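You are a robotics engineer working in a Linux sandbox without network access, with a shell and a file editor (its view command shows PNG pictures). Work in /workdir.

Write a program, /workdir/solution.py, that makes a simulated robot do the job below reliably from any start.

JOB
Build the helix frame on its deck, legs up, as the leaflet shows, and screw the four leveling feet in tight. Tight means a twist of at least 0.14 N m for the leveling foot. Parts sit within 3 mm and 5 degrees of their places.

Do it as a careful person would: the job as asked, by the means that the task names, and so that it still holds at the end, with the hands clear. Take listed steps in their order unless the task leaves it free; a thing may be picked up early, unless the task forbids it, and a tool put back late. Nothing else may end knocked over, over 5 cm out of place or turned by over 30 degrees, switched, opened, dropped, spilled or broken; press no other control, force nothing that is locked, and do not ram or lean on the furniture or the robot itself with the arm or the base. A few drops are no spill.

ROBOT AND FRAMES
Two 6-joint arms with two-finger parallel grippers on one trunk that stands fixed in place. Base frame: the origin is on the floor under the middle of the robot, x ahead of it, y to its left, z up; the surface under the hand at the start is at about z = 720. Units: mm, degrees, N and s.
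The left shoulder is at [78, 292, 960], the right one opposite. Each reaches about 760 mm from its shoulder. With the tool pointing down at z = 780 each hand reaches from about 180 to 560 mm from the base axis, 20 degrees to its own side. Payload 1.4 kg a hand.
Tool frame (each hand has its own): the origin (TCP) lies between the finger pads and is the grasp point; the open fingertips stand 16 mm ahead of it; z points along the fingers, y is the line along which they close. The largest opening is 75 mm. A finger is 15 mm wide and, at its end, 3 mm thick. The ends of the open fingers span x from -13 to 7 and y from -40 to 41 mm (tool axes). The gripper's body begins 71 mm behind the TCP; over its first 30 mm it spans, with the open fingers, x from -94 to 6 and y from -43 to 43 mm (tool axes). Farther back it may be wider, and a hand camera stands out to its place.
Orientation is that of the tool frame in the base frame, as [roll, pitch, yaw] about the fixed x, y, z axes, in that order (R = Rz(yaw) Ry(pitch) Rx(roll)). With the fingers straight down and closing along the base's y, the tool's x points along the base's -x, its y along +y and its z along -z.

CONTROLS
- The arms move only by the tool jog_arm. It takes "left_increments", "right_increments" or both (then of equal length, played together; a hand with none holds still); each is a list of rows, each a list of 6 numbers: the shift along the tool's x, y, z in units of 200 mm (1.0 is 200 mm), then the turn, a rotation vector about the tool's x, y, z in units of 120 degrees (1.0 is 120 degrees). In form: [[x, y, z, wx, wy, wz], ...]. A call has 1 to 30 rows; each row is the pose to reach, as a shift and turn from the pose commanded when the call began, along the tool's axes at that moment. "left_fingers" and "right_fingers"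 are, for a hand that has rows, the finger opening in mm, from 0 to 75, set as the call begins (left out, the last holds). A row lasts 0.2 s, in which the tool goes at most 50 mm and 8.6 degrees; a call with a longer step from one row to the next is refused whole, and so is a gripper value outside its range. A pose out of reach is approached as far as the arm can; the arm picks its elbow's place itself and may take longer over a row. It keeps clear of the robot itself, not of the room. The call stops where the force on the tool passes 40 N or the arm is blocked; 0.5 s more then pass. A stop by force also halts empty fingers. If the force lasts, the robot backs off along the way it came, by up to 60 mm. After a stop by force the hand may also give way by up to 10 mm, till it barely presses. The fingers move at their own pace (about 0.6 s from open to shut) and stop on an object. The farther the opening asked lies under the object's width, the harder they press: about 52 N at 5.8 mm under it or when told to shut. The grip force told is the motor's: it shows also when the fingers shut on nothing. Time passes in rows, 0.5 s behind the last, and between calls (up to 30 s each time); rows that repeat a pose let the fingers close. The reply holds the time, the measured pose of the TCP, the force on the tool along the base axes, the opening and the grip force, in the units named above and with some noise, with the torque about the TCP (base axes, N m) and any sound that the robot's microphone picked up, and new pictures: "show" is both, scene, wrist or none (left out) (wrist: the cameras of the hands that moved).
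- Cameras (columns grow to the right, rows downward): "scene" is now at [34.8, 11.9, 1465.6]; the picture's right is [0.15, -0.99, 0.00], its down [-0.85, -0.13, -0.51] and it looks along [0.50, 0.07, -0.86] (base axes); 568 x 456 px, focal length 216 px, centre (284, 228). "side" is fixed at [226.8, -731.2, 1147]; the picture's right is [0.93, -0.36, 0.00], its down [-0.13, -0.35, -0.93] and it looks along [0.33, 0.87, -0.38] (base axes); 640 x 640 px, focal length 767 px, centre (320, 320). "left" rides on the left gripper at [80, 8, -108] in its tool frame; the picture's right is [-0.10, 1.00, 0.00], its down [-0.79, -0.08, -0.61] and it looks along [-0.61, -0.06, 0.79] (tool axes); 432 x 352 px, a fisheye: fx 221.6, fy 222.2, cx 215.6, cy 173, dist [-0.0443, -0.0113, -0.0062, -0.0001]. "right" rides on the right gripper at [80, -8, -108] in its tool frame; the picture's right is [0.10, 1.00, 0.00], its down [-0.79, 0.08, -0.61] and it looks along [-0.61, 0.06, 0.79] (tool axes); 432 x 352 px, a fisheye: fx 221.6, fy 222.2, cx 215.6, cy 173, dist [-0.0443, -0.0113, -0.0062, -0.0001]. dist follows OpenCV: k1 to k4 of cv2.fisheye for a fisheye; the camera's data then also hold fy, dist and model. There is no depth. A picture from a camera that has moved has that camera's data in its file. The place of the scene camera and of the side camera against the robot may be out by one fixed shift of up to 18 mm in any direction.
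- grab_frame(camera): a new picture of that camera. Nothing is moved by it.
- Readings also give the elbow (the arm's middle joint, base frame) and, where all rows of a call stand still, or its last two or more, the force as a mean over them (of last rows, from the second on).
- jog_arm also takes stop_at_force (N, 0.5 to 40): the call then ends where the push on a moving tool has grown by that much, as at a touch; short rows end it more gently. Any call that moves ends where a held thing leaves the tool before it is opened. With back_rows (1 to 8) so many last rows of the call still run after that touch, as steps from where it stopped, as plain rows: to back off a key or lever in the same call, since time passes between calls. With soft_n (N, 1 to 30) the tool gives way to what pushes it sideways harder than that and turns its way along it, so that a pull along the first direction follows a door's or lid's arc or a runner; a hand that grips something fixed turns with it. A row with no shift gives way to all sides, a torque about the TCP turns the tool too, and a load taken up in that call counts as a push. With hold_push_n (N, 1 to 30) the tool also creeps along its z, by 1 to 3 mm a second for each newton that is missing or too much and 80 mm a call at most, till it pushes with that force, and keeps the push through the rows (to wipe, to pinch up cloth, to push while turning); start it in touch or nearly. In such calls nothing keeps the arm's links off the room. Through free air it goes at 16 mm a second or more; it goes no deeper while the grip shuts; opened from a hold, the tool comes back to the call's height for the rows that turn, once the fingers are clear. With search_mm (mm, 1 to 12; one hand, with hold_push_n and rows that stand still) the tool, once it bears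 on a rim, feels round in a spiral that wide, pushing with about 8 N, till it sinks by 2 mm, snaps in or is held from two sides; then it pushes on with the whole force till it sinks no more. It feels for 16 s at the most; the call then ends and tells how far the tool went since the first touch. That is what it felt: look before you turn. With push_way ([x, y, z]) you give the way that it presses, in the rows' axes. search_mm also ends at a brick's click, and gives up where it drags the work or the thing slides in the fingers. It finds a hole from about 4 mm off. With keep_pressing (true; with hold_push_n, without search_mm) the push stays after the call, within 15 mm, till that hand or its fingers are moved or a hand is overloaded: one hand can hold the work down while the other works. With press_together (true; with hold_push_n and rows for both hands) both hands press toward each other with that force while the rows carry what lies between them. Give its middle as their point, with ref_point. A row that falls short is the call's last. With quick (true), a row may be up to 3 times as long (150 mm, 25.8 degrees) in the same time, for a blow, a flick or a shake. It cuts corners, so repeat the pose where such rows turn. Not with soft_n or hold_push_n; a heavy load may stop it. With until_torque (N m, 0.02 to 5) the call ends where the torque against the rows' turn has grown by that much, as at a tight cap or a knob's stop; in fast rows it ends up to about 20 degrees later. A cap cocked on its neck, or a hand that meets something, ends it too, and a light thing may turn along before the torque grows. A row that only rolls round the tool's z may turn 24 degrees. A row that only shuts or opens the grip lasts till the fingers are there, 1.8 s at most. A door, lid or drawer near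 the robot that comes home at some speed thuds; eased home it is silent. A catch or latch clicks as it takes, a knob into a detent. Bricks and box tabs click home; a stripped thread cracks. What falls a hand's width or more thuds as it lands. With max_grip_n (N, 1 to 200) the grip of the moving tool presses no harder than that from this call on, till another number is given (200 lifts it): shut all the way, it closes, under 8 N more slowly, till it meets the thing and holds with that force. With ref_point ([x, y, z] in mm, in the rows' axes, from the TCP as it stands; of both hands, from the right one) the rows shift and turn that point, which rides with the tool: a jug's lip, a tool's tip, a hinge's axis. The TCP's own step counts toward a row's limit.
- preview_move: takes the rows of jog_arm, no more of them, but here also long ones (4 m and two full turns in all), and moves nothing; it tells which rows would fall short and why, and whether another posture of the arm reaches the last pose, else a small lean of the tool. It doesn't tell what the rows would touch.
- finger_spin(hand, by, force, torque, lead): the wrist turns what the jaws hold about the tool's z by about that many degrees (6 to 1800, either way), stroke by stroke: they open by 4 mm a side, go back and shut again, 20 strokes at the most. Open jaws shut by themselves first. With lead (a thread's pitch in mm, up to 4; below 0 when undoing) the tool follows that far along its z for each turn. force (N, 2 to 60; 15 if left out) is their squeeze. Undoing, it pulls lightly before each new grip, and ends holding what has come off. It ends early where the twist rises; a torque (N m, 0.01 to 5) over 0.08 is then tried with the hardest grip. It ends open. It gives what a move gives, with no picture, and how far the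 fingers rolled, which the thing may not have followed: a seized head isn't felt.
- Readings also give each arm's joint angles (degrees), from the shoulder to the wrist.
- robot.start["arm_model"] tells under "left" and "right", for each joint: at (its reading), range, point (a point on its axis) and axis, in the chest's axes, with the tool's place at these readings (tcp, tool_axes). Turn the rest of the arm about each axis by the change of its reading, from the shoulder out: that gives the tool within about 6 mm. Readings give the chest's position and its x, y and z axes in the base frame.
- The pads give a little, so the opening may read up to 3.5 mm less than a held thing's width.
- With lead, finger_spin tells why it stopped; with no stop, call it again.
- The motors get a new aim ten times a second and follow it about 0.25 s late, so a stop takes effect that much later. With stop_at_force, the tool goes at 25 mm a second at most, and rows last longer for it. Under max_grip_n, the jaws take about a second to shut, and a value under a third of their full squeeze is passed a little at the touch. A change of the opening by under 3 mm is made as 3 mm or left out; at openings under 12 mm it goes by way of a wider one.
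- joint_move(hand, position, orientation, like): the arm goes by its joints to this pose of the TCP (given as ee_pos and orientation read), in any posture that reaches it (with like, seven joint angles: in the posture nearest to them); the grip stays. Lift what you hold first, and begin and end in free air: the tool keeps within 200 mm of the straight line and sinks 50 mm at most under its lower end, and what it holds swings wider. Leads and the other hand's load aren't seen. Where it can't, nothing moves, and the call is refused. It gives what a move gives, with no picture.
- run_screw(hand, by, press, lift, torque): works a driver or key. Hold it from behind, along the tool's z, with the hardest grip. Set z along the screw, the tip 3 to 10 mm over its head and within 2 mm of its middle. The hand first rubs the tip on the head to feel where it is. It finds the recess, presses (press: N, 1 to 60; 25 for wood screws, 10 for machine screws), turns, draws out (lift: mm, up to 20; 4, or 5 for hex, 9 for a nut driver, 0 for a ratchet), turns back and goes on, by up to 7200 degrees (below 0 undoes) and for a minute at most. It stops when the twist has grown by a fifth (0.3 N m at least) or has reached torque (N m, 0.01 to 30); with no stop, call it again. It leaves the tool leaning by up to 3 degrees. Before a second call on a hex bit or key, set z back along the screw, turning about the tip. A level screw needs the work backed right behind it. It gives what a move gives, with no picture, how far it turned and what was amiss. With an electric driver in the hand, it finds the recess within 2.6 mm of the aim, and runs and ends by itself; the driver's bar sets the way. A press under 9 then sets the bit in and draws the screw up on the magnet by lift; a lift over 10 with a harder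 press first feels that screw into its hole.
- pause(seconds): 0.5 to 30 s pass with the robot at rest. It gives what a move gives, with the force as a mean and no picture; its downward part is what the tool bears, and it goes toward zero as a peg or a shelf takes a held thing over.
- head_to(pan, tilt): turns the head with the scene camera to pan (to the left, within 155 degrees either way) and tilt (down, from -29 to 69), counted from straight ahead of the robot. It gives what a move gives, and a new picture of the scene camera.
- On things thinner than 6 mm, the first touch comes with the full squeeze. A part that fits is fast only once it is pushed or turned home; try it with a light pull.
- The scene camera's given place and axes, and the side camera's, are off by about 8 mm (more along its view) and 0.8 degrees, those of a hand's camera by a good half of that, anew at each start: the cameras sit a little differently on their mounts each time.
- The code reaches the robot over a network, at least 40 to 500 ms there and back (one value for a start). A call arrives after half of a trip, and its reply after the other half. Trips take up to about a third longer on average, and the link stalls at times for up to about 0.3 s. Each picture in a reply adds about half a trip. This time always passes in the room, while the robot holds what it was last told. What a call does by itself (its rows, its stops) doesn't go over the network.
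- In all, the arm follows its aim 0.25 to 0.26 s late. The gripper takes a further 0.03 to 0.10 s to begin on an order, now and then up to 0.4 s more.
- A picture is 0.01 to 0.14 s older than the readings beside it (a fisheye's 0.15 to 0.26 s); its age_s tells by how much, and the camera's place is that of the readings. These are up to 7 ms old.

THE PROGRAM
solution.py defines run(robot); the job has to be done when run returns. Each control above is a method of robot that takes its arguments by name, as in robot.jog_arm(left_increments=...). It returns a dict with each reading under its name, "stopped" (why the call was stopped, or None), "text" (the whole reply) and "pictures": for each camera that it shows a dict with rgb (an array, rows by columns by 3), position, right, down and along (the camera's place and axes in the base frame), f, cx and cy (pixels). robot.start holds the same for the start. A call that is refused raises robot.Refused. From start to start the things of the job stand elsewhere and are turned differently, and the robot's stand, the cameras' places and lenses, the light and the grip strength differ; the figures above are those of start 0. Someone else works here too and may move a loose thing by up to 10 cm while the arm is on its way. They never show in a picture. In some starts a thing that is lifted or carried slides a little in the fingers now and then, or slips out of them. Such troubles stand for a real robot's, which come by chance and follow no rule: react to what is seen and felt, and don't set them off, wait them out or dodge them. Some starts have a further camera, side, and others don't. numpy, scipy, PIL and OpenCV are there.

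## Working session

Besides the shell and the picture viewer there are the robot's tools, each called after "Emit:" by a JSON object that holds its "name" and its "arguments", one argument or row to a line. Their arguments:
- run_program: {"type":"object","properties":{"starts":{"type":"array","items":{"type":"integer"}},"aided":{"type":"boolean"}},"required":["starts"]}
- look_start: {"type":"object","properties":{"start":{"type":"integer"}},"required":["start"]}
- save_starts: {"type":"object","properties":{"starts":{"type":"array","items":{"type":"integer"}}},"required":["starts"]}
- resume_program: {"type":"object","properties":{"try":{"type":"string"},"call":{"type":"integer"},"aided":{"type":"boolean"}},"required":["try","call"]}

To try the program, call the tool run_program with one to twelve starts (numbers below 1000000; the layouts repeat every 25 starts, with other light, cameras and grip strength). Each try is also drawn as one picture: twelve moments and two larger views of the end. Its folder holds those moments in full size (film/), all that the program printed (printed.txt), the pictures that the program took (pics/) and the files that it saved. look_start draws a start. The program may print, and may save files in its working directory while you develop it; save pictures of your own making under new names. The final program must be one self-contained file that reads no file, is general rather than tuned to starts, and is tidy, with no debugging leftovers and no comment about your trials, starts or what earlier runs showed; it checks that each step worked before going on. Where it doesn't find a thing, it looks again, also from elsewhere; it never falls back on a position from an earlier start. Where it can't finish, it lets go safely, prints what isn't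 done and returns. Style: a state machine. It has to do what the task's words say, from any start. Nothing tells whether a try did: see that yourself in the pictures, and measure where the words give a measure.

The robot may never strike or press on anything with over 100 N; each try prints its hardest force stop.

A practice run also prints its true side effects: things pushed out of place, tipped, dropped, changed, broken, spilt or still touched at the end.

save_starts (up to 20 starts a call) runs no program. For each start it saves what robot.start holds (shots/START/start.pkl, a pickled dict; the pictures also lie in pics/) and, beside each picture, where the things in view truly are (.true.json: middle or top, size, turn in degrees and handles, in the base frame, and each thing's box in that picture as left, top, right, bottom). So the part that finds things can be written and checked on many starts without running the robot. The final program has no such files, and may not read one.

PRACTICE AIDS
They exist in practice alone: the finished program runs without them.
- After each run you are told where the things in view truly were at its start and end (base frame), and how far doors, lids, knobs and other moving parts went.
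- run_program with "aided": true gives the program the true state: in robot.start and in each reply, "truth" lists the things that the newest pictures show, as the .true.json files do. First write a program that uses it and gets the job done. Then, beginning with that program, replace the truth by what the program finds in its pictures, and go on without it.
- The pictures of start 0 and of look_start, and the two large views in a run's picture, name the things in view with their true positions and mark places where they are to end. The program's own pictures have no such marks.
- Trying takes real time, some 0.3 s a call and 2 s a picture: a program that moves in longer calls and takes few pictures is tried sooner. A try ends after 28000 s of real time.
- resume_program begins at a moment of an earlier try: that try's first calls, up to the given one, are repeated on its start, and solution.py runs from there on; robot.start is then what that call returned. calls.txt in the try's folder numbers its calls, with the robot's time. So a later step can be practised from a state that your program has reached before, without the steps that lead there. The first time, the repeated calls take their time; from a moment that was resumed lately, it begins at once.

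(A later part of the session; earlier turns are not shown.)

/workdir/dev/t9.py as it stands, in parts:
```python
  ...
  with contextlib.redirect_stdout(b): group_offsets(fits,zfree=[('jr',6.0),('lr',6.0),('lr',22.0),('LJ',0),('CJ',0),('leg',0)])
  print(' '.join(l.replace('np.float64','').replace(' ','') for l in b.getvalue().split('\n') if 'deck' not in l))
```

```bash
cd /workdir/runs; sed 's/np.float64//g' 010_start6/log.txt | grep -vE '^(left|right|chest|head|clock)' | cut -c1-420
```

```text
5 look right True [   0.96 1018.15] innov [-6.29 -3.98  5.98  0.85  2.01 -1.98] []
6 look right True [  0.94 975.8 ] innov [-2.38 -0.54 -0.75 -0.16  0.07  0.54] []
foot {'name': 'leveling foot', 'centre': [324.0, -202.0, 739.0], 'size': [30.0, 30.0, 26.0], 'yaw': 55.0, 'tilt': 0, 'foot_top_z': [726.0, 751.0]}
9 look right True [  0.83 585.31] innov [ 1.99 -0.16 -0.77 -0.07 -0.23 -0.33] []
11 look right True [  0.79 462.3 ] innov [ 0.9  -0.45 -0.31 -0.1  -0.03 -0.1 ] []
12 gripped t 26.8 F [1.2, 0.3, -0.1] M [0.03, -0.02, 0.0] open 28.6 27.3 lag [-0.01 -0.12 -0.2   0.03 -0.04 -0.02] err [-0.67 -0.91 -0.33 -0.1   0.16 -0.02] 
15 look right True [  0.94 744.96] innov [-1.45 -0.42  0.79  0.17  0.39 -0.03] [('leg', (0.43), 16)]
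15 over t 34.7 F [1.9, 0.8, -0.8] M [0.04, 0.01, 0.01] open 28.6 27.5 lag [ 0.08 -0.21 -0.04  0.15 -0.06  0.13] err [ 0.61  0.59 12.87  0.34 -0.27  0.06] 
16 look right True [  0.94 722.14] innov [ 0.68  0.27  0.18  0.13  0.04 -0.16] []
16 over t 38.2 F [0.5, 0.5, -1.0] M [0.02, -0.02, 0.0] open 28.6 27.6 lag [-0.13 -0.22 -0.06  0.11 -0.08 -0.06] err [ 0.77 -0.23  5.11 -0.01 -0.1  -0.09] 
17 look right True [  0.96 702.23] innov [-0.21  0.15  0.07  0.07  0.03  0.05] []
17 in t 44.0 F [-1.4, 1.0, -0.2] M [0.02, 0.03, 0.0] open 28.6 27.5 lag [ 0.15  0.3  -0.54  0.32  0.05  0.37] err [-0.89 -0.44 -4.59  0.06 -0.28  0.27] 
18 look right True [  0.92 677.36] innov [-0.28 -0.24  0.08 -0.04  0.09 -0.09] []
18 pressed t 46.0 F [0.7, 0.3, 3.1] M [0.06, 0.05, -0.01] open 28.6 27.0 lag [-0.04  0.05  0.38 -0.62  0.33 -0.33] err [ 0.49  1.63 -7.05  0.47  0.03 -0.41] 
[{'name': 'leveling foot', 'centre': [311.0, -345.0, 832.0], 'size': [30.0, 30.0, 26.0], 'yaw': 55.0, 'tilt': 2, 'foot_top_z': [819.0, 846.0]}]
19 spun t 108.2 F [0.1, 0.6, 1.8] M [0.02, 0.05, 0.0] open 30.0 12.8 lag [0. 0. 0. 0. 0. 0.] err [ -1.13  -5.08 -15.23   0.52   1.13  65.  ] the grip shut on nothing
    ['fingers rolled: 112.0', 'strokes: 3', 'stopped: the grip shut on nothing']
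es: [-2.3, -4.1, 0.0, 108.1, 76.0, 90.3, -2.3]
fingers rolled: 112.0
strokes: 3
stopped: the grip shut on nothing
20 look right True [  0.87 541.62] innov [-1.36 -0.48  0.69  0.01  0.34  0.01] []
[{'name': 'leveling foot', 'centre': [309.0, -346.0, 832.0], 'size': [30.0, 30.0, 26.0], 'yaw': -54.0, 'tilt': 1, 'foot_top_z': [819.0, 845.0]}]
21 spun t 110.6 F [0.7, -0.2, 2.8] M [0.05, 0.03, 0.03] open 29.4 18.6 lag [0. 0. 0. 0. 0. 0.] err [ -1.39  -3.74 -14.44   0.71   0.95  65.03] the jaws are shut, and hold nothing
    ['fingers rolled: 0.0', 'strokes: 0', 'stopped: the jaws are shut, and hold nothing']
.1, 0.0, 108.1, 76.0, 90.3, -2.3]
fingers rolled: 0.0
strokes: 0
stopped: the jaws are shut, and hold nothing
22 look right True [  0.87 547.14] innov [ 0.11  0.01 -0.07  0.01  0.02 -0.03] []
[{'name': 'leveling foot', 'centre': [310.0, -346.0, 832.0], 'size': [30.0, 30.0, 26.0], 'yaw': -51.0, 'tilt': 1, 'foot_top_z': [819.0, 845.0]}]
23 spun t 112.9 F [0.7, -1.0, 1.0] M [0.03, 0.04, 0.06] open 29.4 18.7 lag [0. 0. 0. 0. 0. 0.] err [ -1.08  -3.95 -14.54   0.67   0.92  65.32] the jaws are shut, and hold nothing
    ['fingers rolled: 0.0', 'strokes: 0', 'stopped: the jaws are shut, and hold nothing']
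.1, 0.0, 108.1, 76.0, 90.3, -2.3]
fingers rolled: 0.0
strokes: 0
stopped: the jaws are shut, and hold nothing
24 look right True [  0.88 548.19] innov [ 0.1  -0.01  0.   -0.    0.02 -0.02] []
[{'name': 'leveling foot', 'centre': [310.0, -346.0, 832.0], 'size': [30.0, 30.0, 26.0], 'yaw': -51.0, 'tilt': 1, 'foot_top_z': [819.0, 845.0]}]
25 spun t 115.3 F [1.4, -0.2, 1.9] M [0.09, -0.01, 0.1] open 29.4 18.7 lag [0. 0. 0. 0. 0. 0.] err [ -0.8   -4.37 -14.54   0.69   0.88  65.42] the jaws are shut, and hold nothing
    ['fingers rolled: 0.0', 'strokes: 0', 'stopped: the jaws are shut, and hold nothing']
-4.1, 0.0, 108.1, 76.0, 90.3, -2.3]
fingers rolled: 0.0
strokes: 0
stopped: the jaws are shut, and hold nothing
26 look right True [  0.88 551.61] innov [-0.13 -0.09  0.04  0.    0.01  0.03] []
[{'name': 'leveling foot', 'centre': [310.0, -346.0, 832.0], 'size': [30.0, 30.0, 26.0], 'yaw': -51.0, 'tilt': 1, 'foot_top_z': [819.0, 845.0]}]
foot {'name': 'leveling foot', 'centre': [331.0, -297.0, 739.0], 'size': [30.0, 30.0, 26.0], 'yaw': -134.0, 'tilt': 0, 'foot_top_z': [726.0, 751.0]}
31 look right True [  0.88 497.33] innov [ 0.62  0.78 -0.34  0.21  0.03 -0.18] []
33 look right True [  0.86 471.54] innov [-0.06 -0.21 -0.04  0.01 -0.05  0.02] []
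34 gripped t 133.4 F [-0.5, -0.3, 0.5] M [-0.01, 0.0, 0.02] open 28.1 27.3 lag [-0.08  0.07 -0.1   0.11 -0.14  0.  ] err [ 0.78  0.05  0.85 -0.1  -0.27  0.06] 
37 look right True [  0.92 850.19] innov [-0.63 -0.26 -0.19  0.06  0.05  0.02] [('leg', (0.5), 17)]
37 over t 141.0 F [1.9, -0.1, -0.2] M [-0.01, 0.04, -0.01] open 28.1 27.9 lag [ 0.09 -0.13 -0.13 -0.04  0.01 -0.12] err [-0.98 -0.02 11.45  0.09  0.15 -0.19] 
38 look right True [  0.91 830.19] innov [ 0.72  0.29  0.23  0.19  0.05 -0.16] []
38 over t 144.5 F [-0.1, -0.8, 0.0] M [0.01, 0.02, 0.0] open 28.1 27.6 lag [-0.12 -0.2  -0.1   0.1  -0.17 -0.09] err [ 0.41 -0.41  4.6  -0.06 -0.11 -0.12] 
39 look right True [  0.91 810.76] innov [ 0.14  0.44  0.11  0.18  0.03 -0.06] []
39 in t 150.3 F [-3.5, 0.4, -0.7] M [-0.03, -0.02, 0.01] open 28.1 27.6 lag [ 0.15  0.17 -0.7   0.38  0.17  0.25] err [-1.31 -0.42 -5.53  0.27 -0.2   0.07] 
40 look right True [  0.92 811.82] innov [ 0.31 -0.63 -0.07 -0.12 -0.   -0.12] []
40 pressed t 152.2 F [1.6, 0.1, 1.3] M [0.04, 0.01, -0.05] open 28.1 27.5 lag [-0.14  0.11  0.48 -0.63 -0.26 -0.17] err [ 0.41 -0.22 -6.44 -0.17  0.05 -0.13] 
[{'name': 'leveling foot', 'centre': [381.0, -349.0, 832.0], 'size': [30.0, 30.0, 26.0], 'yaw': -134.0, 'tilt': 1, 'foot_top_z': [819.0, 845.0]}, {'name': 'leveling foot', 'centre': [311.0, -346.0, 832.0], 'size': [30.0, 30.0, 26.0], 'yaw': -44.0, 'tilt': 0, 'foot_top_z': [819.0, 844.0]}]
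41 look right True [  0.88 851.47] innov [-0.   -0.16  0.1  -0.02 -0.    0.05] []
41 released t 153.8 F [0.1, 0.3, -0.1] M [0.02, -0.02, 0.0] open 46.2 0.2 lag [-0.08  0.09  0.45 -0.62 -0.23 -0.23] err [ 0.06 -0.38 -6.54 -0.14  0.1  -0.21] 
[{'name': 'leveling foot', 'centre': [381.0, -348.0, 832.0], 'size': [30.0, 30.0, 26.0], 'yaw': -134.0, 'tilt': 0, 'foot_top_z': [819.0, 845.0]}, {'name': 'leveling foot', 'centre': [311.0, -346.0, 832.0], 'size': [30.0, 30.0, 26.0], 'yaw': -44.0, 'tilt': 0, 'foot_top_z': [819.0, 844.0]}]
42 look right True [  0.88 857.48] innov [-0.75 -0.22 -0.14 -0.07 -0.02  0.17] []
43 spun t 220.5 F [1.2, -0.6, 0.3] M [-0.03, 0.06, 0.0] open 75.0 0.0 lag [  9.25   6.37 -13.83   7.08   0.53 -91.7 ] err [   0.5    -1.22  -19.93    0.73    0.59 -100.72] 
    ['fingers rolled: 167.0', 'strokes: 4']
grasp_force: 0.2
fingers rolled: 167.0
strokes: 4
44 look right True [  0.84 581.33] innov [-0.52 -0.61  0.45 -0.11  0.2   0.06] []
[{'name': 'leveling foot', 'centre': [381.0, -349.0, 832.0], 'size': [30.0, 30.0, 26.0], 'yaw': 87.0, 'tilt': 0, 'foot_top_z': [819.0, 844.0]}, {'name': 'leveling foot', 'centre': [311.0, -346.0, 832.0], 'size': [30.0, 30.0, 26.0], 'yaw': -44.0, 'tilt': 0, 'foot_top_z': [819.0, 844.0]}]
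45 spun t 296.1 F [2.0, -0.2, 0.5] M [0.01, 0.06, 0.04] open 75.0 0.1 lag [   8.97    6.58  -21.13   14.07    1.54 -118.94] err [   1.63   -0.27  -44.25    1.5     1.75 -127.63] 
    ['fingers rolled: 9.0', 'strokes: 2']
_grasp_force: 0.2
fingers rolled: 9.0
strokes: 2
46 look right True [  0.88 518.78] innov [ 1.26 -0.85  0.92 -0.03  0.06 -0.29] []
[{'name': 'leveling foot', 'centre': [381.0, -349.0, 832.0], 'size': [30.0, 30.0, 26.0], 'yaw': 68.0, 'tilt': 0, 'foot_top_z': [819.0, 844.0]}, {'name': 'leveling foot', 'centre': [303.0, -341.0, 833.0], 'size': [30.0, 30.0, 26.0], 'yaw': -46.0, 'tilt': 6, 'foot_top_z': [818.0, 847.0]}]
47 spun t 367.2 F [0.0, -0.6, 1.2] M [0.01, 0.03, 0.05] open 75.0 0.0 lag [   9.66    2.06  -18.65   15.21    1.47 -109.35] err [   3.95   -3.68  -58.49    0.78    2.4  -118.9 ] 
    ['fingers rolled: 25.0', 'strokes: 2']
grasp_force: 0.0
fingers rolled: 25.0
strokes: 2
48 look right True [  0.82 476.8 ] innov [-1.13  0.03  0.33 -0.08  0.04  0.07] []
[{'name': 'leveling foot', 'centre': [381.0, -349.0, 832.0], 'size': [30.0, 30.0, 26.0], 'yaw': 70.0, 'tilt': 0, 'foot_top_z': [819.0, 844.0]}, {'name': 'leveling foot', 'centre': [309.0, -346.0, 832.0], 'size': [30.0, 30.0, 26.0], 'yaw': -47.0, 'tilt': 2, 'foot_top_z': [819.0, 845.0]}]
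49 spun t 442.9 F [0.4, -0.1, 0.6] M [0.03, 0.03, 0.01] open 0.0 0.1 lag [0. 0. 0. 0. 0. 0.] err [ 11.49  -9.27 -72.44   2.72  -2.35 -29.38] the grip shut on nothing
    ['fingers rolled: 19.0', 'strokes: 1', 'stopped: the grip shut on nothing']
es: [-2.3, -4.3, 0.0, 108.2, 75.6, 90.0, -2.4]
fingers rolled: 19.0
strokes: 1
stopped: the grip shut on nothing
50 look right True [  0.71 290.83] innov [ 1.72  0.04  0.32  0.16  0.09 -0.14] []
[{'name': 'leveling foot', 'centre': [361.0, -328.0, 832.0], 'size': [30.0, 30.0, 26.0], 'yaw': 65.0, 'tilt': 17, 'foot_top_z': [814.0, 850.0]}, {'name': 'leveling foot', 'centre': [312.0, -346.0, 832.0], 'size': [30.0, 30.0, 26.0], 'yaw': -46.0, 'tilt': 0, 'foot_top_z': [819.0, 844.0]}]
53 look right True [  0.93 912.  ] innov [-0.96  0.32 -1.27  0.19 -0.33  0.05] []
55 look right True [  0.91 431.01] innov [ 1.39 -0.41 -0.91  0.07 -0.27 -0.03] []
58 bracket t 460.9 F [1.2, 0.0, 1.8] M [-0.1, 0.15, -0.05] open 8.6 59.1 lag [-0.04  0.54  0.1  -0.87 -0.35  0.1 ] err [ 0.52 -0.21  5.09 -0.2  -0.15  0.22] 
59 pull t 462.4 F [6.0, 2.1, 3.0] M [-0.02, 0.45, -0.21] open 8.8 59.4 lag [ 0.98  0.28  1.24  1.03 -0.98 -0.03] err [15.74  1.82  5.61  0.9  -2.51 -1.02] 
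[[439.0, 2.0, 740.0, -93.0]]
60 pull t 464.1 F [5.0, 0.0, 4.3] M [0.14, 0.37, -0.3] open 8.8 58.8 lag [ 1.2   0.18  1.43  1.33 -1.33 -0.42] err [18.29  2.67  5.2   1.   -2.99 -1.65] 
[[416.0, 2.0, 740.0, -93.0]]
61 pull t 465.8 F [6.9, 0.1, 4.3] M [0.12, 0.4, -0.33] open 9.0 58.5 lag [ 1.26  0.3   1.51  1.51 -1.67 -0.76] err [19.71  4.38  5.69  1.18 -3.43 -2.06] 
[[391.0, 3.0, 740.0, -94.0]]
```

```bash
cd /workdir/dev; ls -la . src
```

```text
.:
total 216
drwxr-xr-x 3 agent agent  4096 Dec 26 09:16 .
drwxr-xr-x 7 agent agent  4096 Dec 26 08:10 ..
-rw-r--r-- 1 agent agent   406 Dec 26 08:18 build.py
-rw-r--r-- 1 agent agent  1314 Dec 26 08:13 cam0.py
-rw-r--r-- 1 agent agent 86716 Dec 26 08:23 camdata.pkl
-rw-r--r-- 1 agent agent  1800 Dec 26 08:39 devlib.py
-rw-r--r-- 1 agent agent  1930 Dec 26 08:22 dims.py
-rw-r--r-- 1 agent agent  3051 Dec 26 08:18 exp1.py
-rw-r--r-- 1 agent agent  2314 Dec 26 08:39 exp2.py
-rw-r--r-- 1 agent agent  1409 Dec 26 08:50 exp3.py
-rw-r--r-- 1 agent agent  1901 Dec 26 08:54 exp4.py
-rw-r--r-- 1 agent agent  2433 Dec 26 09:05 exp5.py
-rw-r--r-- 1 agent agent  3117 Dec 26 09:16 exp6.py
-rw-r--r-- 1 agent agent  2969 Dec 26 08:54 expbase.py
-rw-r--r-- 1 agent agent  1315 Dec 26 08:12 kin.py
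-rw-r--r-- 1 agent agent   818 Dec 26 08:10 kin0.py
-rw-r--r-- 1 agent agent   805 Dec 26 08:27 mounts.pkl
-rw-r--r-- 1 agent agent   918 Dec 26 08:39 rec.py
-rw-r--r-- 1 agent agent  1087 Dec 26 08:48 replay.py
drwxr-xr-x 2 agent agent  4096 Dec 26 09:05 src
-rw-r--r-- 1 agent agent   870 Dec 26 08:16 t1.py
-rw-r--r-- 1 agent agent   572 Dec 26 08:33 t10.py
-rw-r--r-- 1 agent agent   746 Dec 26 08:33 t11.py
-rw-r--r-- 1 agent agent   886 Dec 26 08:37 t12.py
-rw-r--r-- 1 agent agent   379 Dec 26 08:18 t2.py
-rw-r--r-- 1 agent agent  1183 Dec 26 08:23 t3.py
-rw-r--r-- 1 agent agent  1607 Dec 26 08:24 t4.py
-rw-r--r-- 1 agent agent   568 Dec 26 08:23 t5.py
-rw-r--r-- 1 agent agent  1204 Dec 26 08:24 t6.py
-rw-r--r-- 1 agent agent  1127 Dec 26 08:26 t7.py
-rw-r--r-- 1 agent agent  3796 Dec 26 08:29 t8.py
-rw-r--r-- 1 agent agent  1725 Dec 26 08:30 t9.py

src:
total 64
drwxr-xr-x 2 agent agent  4096 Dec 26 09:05 .
drwxr-xr-x 3 agent agent  4096 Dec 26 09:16 ..
-rw-r--r-- 1 agent agent  2441 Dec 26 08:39 10_geom.py
-rw-r--r-- 1 agent agent  3936 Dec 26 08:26 20_shape.py
-rw-r--r-- 1 agent agent  5239 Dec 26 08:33 25_parts.py
-rw-r--r-- 1 agent agent 12940 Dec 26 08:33 30_view.py
-rw-r--r-- 1 agent agent  4035 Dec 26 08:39 40_kin.py
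-rw-r--r-- 1 agent agent  9040 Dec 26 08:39 50_world.py
-rw-r--r-- 1 agent agent  3519 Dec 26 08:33 55_survey.py
-rw-r--r-- 1 agent agent  4040 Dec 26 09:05 60_arm.py
```

```bash
cd /workdir/dev; cat src/00*.py src/10_geom.py src/20_shape.py src/25_parts.py 2>/dev/null
```

```text
import itertools
import math

import cv2
import numpy as np
from scipy import ndimage

# ---------------------------------------------------------------- geometry

EX, EY, EZ = np.eye(3)


def rot(vector):
    """Rotation matrix of a rotation vector given in degrees."""
    return cv2.Rodrigues(np.radians(np.asarray(vector, float)))[0]


def rotvec(matrix):
    """Rotation vector, in degrees, of a rotation matrix."""
    m = matrix
    v = np.array([m[2, 1] - m[1, 2], m[0, 2] - m[2, 0], m[1, 0] - m[0, 1]]) / 2
    sine, cosine = norm(v), (np.trace(m) - 1) / 2
    if sine < 1e-6:
        return np.degrees(v if cosine > 0 else cv2.Rodrigues(np.ascontiguousarray(m))[0].ravel())
    return v / sine * math.degrees(math.atan2(sine, cosine))


def from_euler(angles):
    return rot(angles[2] * EZ) @ rot(angles[1] * EY) @ rot(angles[0] * EX)


def to_euler(m):
    return np.degrees([math.atan2(m[2, 1], m[2, 2]), -math.asin(np.clip(m[2, 0], -1, 1)), math.atan2(m[1, 0], m[0, 0])])


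def norm(v):
    return math.sqrt(float(np.dot(v, v)))


def unit(v):
    return np.asarray(v, float) / (norm(v) + 1e-12)


def rigid(matrix=None, place=(0, 0, 0)):
    pose = np.eye(4)
    if matrix is not None:
        pose[:3, :3] = matrix
    pose[:3, 3] = place
    return pose


def shift(x=0.0, y=0.0, z=0.0):
    return rigid(None, (x, y, z))


def turn(x=0.0, y=0.0, z=0.0):
    return rigid(rot((x, y, z)))


def planar(x, y, z, yaw):
    return rigid(rot((0, 0, yaw)), (x, y, z))


def twist(six):
    return rigid(rot(six[3:6]), six[:3])


def inv(pose):
    return rigid(pose[:3, :3].T, -pose[:3, :3].T @ pose[:3, 3])


def carry(pose, points):
    return np.asarray(points, float) @ pose[:3, :3].T + pose[:3, 3]


def gap(start, goal):
    """Shift and turn from one pose to another, along the axes that both are given in."""
    return np.r_[goal[:3, 3] - start[:3, 3], rotvec(goal[:3, :3] @ start[:3, :3].T)]


def nudge(pose, six):
    """The pose shifted, and turned about its own origin, along the outer axes."""
    return rigid(rot(six[3:6]) @ pose[:3, :3], pose[:3, 3] + six[:3])


def between(start, goal, share):
    return nudge(start, gap(start, goal) * share)


def yaw_of(pose):
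    return math.degrees(math.atan2(pose[1, 0], pose[0, 0]))


def wrap(angle, period=360.0):
    return (angle + period / 2) % period - period / 2


def square_up(matrix):
    u, _, vt = np.linalg.svd(np.asarray(matrix, float))
    return u @ vt
# ---------------------------------------------------------------- shapes

ORANGE = (0.8, 0.0, -0.6)  # colour directions in which a top face stands out
LIGHT = (0.45, 0.8, 0.4)


def box(x, y, z):
    return [[min(x), min(y), min(z)], [max(x), max(y), max(z)]]


def span(middle, size):
    return middle - size / 2, middle + size / 2


def within(points, boxes, margin=0.0):
    if not len(boxes):
        return np.zeros(len(points), bool)
    p = points[:, None]
    return ((p > boxes[:, 0] - margin) & (p < boxes[:, 1] + margin)).all(2).any(1)


class Shape:
    """A body made of boxes less holes, with points spread along its outer edges."""

    black = False

    def __init__(self, boxes, holes=(), step=4.0, tint=LIGHT, keep=None):
        self.boxes = np.array(boxes, float).reshape(-1, 2, 3)
        self.holes = np.array(holes, float).reshape(-1, 2, 3)
        found = [np.zeros((0, 12))]
        for low, high in [*self.boxes, *self.holes]:
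            for axis in range(3):
                found += self._edges_along(low, high, axis, step)
        rows = np.unique(np.vstack(found).round(3), axis=0)
        if keep is not None:
            rows = rows[keep(rows[:, :3], rows[:, 3:6], rows[:, 6:9])]
        self.points, self.along, self.face, self.flank = (rows[:, i:i + 3] for i in (0, 3, 6, 9))
        self.tint = np.array(tint(self.points) if callable(tint) else [tint] * len(rows), float)
        self.signed = self.face[:, 2] > 0.5

    def solid(self, points):
        return within(points, self.boxes) & ~within(points, self.holes)

    def _edges_along(self, low, high, axis, step):
        """Rows of point, direction and the normals of both faces; a top face comes first."""
        a, b = [i for i in (2, 1, 0) if i != axis]
        eye = np.eye(3)
        length = high[axis] - low[axis]
        count = max(1, round(length / step))
        signs = list(itertools.product((1, -1), repeat=2))
        out = []
        for at_a, at_b in itertools.product((low[a], high[a]), (low[b], high[b])):
            p = np.zeros((count, 3))
            p[:, axis] = low[axis] + (np.arange(count) + 0.5) * length / count
            p[:, a], p[:, b] = at_a, at_b
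            filled = np.array([self.solid(p + 0.05 * (i * eye[a] + j * eye[b])) for i, j in signs])
            for (i, j), here in zip(signs, filled):
                q = p[here & (filled.sum(0) == 1)]
                out.append(np.hstack([q, np.tile([*eye[axis], *(-i * eye[a]), *(-j * eye[b])], (len(q), 1))]))
        return out

    def hides(self, eye, points):
        """Which points lie behind this body as seen from eye, all in its own frame."""
        ray = points - eye
        reach = np.linalg.norm(ray, axis=1)
        ray = ray / reach[:, None]
        ray[abs(ray) < 1e-9] = 1e-9

        def crossing(boxes, grow):
            t0 = (boxes[:, 0] - grow - eye) / ray[:, None]
            t1 = (boxes[:, 1] + grow - eye) / ray[:, None]
            return np.minimum(t0, t1).max(2), np.maximum(t0, t1).min(2)

        enter, leave = crossing(self.boxes, -0.1)
        leave = np.minimum(leave, reach[:, None] - 0.5)
        hit = (enter < leave) & (leave > 0)
        if len(self.holes):
            h_in, h_out = crossing(self.holes, 0.1)
            hit &= ~((h_in[:, None] <= enter[..., None]) & (h_out[:, None] >= leave[..., None])).any(2)
        return hit.any(1)


class Outline:
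    """Edge points given one by one: each on the rim of a face, with the flank pointing off it."""

    def __init__(self, points, along, face, flank, tint, black=False):
        self.points = np.asarray(points, float)
        self.along, self.face, self.flank, self.tint = (
            np.broadcast_to(np.asarray(a, float), self.points.shape) for a in (along, face, flank, tint))
        self.signed = np.ones(len(self.points), bool)
        self.black = black

    @staticmethod
    def hides(eye, points):
        return np.zeros(len(points), bool)
# ---------------------------------------------------------------- the parts of the kit

TABLE = 720.0
DECK_TOP = 9.0
FRAME_TOP = DECK_TOP + 40
LONG_ROWS, CROSS_ROWS = (-105.0, 0.0, 105.0), (-135.0, 0.0, 135.0)
POCKETS = [(x, y) for x in (-118.0, 118.0) for y in (-88.0, 88.0)]
LEG_HEIGHT, LEG_WIDTH = 100.0, 24.0
JOIST_WIDTH = 9.0
RACK_FLOOR = 6.0


def top_edges(points, along, face):
    return face[:, 2] > 0.5


def make_deck():
    boxes = [box(span(0, 330), span(0, 270), (0, DECK_TOP))]
    for i, j in itertools.product((1, -1), repeat=2):
        boxes += [box((i * 96.5, i * 105.5), (j * 66.5, j * 99), (DECK_TOP, 41)),
                  box((i * 105.5, i * 129), (j * 66.5, j * 75.5), (DECK_TOP, 41))]
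    slots = [box(span(x, 30.4), span(y, 9.3), (-1, DECK_TOP + 0.01)) for x in (-60, 60) for y in LONG_ROWS]
    return Shape(boxes, slots, 3.0, lambda p: np.where(p[:, 2:] < 20, ORANGE, (0, 0.6, 0.8)), top_edges)


def make_joist(long, keep):
    """A joist along x, with the origin in the middle of its top."""
    thick = span(0, JOIST_WIDTH)
    if long:
        boxes = [box(span(0, 320), thick, (-40, 0))] + [box(span(x, 30), thick, (-47, -40)) for x in (-60, 60)]
        notches = [box(span(x, 9.6), (-6, 6), (-20, 1)) for x in CROSS_ROWS]
    else:
        boxes = [box(span(0, 260), thick, (-40, 0))]
        notches = [box(span(x, 9.6), (-6, 6), (-41, -20)) for x in LONG_ROWS]
    return Shape(boxes, notches, 3.0, keep=keep)


def upper_edges(points, along, face):
    return points[:, 2] > -0.1


DECK = make_deck()
JOISTS = {"long": make_joist(True, upper_edges), "cross": make_joist(False, upper_edges)}
LEG = Shape([box(span(0, LEG_WIDTH), span(0, LEG_WIDTH), (-LEG_HEIGHT, 0))], step=2.5,
            keep=lambda p, along, face: p[:, 2] > -80)
JOIST_RACK = Shape([box(span(0, 340), span(0, 250), (0, RACK_FLOOR))], step=5.0, tint=ORANGE, keep=top_edges)
LEG_RACK = Shape([box(span(0, 280), span(0, 200), (0, RACK_FLOOR)),
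                  box(span(0, 260), span(-50, 50), (RACK_FLOOR, 22)),
                  box(span(0, 260), span(50, 24), (RACK_FLOOR, 22))],
                 step=4.0, tint=lambda p: np.where(p[:, 2:] < 10, ORANGE, LIGHT), keep=top_edges)
JOIST_BERTHS = [("long" if i < 3 else "cross", shift(0, 42 * i - 105, 55)) for i in range(6)]
LEG_BERTHS = [shift(x, -50, RACK_FLOOR + LEG_HEIGHT) for x in (-105, -35, 35, 105)]

# ---------------------------------------------------------------- the gripper

FINGER_Z = [-52, -45, -30, -15, -10, -5, 5, 14]
FINGER_THICKNESS = [23.85, 21.3, 15.0, 8.65, 7.0, 6.2, 4.4, 2.75]
FINGER_FRONT = 6.5


def make_finger(side):
    """What the hand's camera sees of a finger's outline, with the pad at y = 0."""
    z = np.arange(13.5, -52, -1.5)
    outer = np.c_[z * 0 + FINGER_FRONT, side * np.interp(z, FINGER_Z, FINGER_THICKNESS), z]
    back = np.linspace((-12.7, 0, 6), (-27.8, 0, -16), 22)
    tip = np.linspace((FINGER_FRONT, side * 0.6, 14.6), (FINGER_FRONT, side * 1.4, 14.6), 3)
    lines = [(outer, EX, side * EY), (back, -side * EY, (-0.82, 0, 0.57)), (tip, EX, EZ)]
    along = np.vstack([np.gradient(line, axis=0) for line, _, _ in lines])
    face, flank = (np.vstack([np.tile(entry[i], (len(entry[0]), 1)) for entry in lines]) for i in (1, 2))
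    along /= np.linalg.norm(along, axis=1)[:, None]
    return Outline(np.vstack([outer, back, tip]), along, face, flank, (-0.7, -0.55, -0.4), black=True)


FINGERS = {side: make_finger(side) for side in (1, -1)}


def make_hand_points():
    """Points on the surface of one finger (pad at y = 0, outer side toward +y) and of the body."""
    z = np.array([16, 12, 7, 2, -4, -10, -17, -24, -31, -38, -44, -50, -60, -70])
    back = np.interp(z, [-70, -60, -48, -42, -30, -16, 6, 16], [-55, -102, -102, -80, -55, -33, -15, -8])
    thick = np.interp(z, FINGER_Z, FINGER_THICKNESS)
    finger = [(x, y, h) for h, b, t in zip(z, back, thick)
              for x in np.linspace(7, b, 2 + int((7 - b) / 10)) for y in np.linspace(0, t, 2 + int(t / 10))]
    body = [(x, y, h) for x in np.linspace(-94, 6, 6) for y in np.linspace(-46, 46, 6) for h in (-71, -100)]
    camera = [(x, y, h) for x in (72, 90, 108) for y in (-24, 0, 24) for h in (-98, -132)]
    stalk = [(x, 0, -116) for x in (10, 30, 50)]
    wrist = [(-44 + 32 * math.cos(a), 32 * math.sin(a), h) for a in np.arange(8) * math.pi / 4
             for h in (-125, -155, -190)]
    return np.array(finger, float), np.array(body + camera + stalk + wrist, float)


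FINGER_POINTS, BODY_POINTS = make_hand_points()


def hand_points(opening):
    finger = FINGER_POINTS + (0, opening / 2, 0)
    return np.vstack([finger, finger * (1, -1, 1), BODY_POINTS])


def mask_hand(view, tool, opening):
    """Takes the hand that carries the camera out of the usable part of its picture."""
    mask = np.zeros(view.usable.shape, np.uint8)
    finger = FINGER_POINTS + (0, opening / 2, 0)
    body = np.array([(x, y, z) for x in (8, -94) for y in np.linspace(-52, 52, 5) for z in (-64, -150)])
    for points in (finger, finger * (1, -1, 1), body):
        pixels = view.pixels(carry(tool, points))
        cv2.fillConvexPoly(mask, cv2.convexHull(np.rint(pixels).astype(np.int32)), 1)
    view.usable &= cv2.dilate(mask, np.ones((5, 5), np.uint8)) == 0
```

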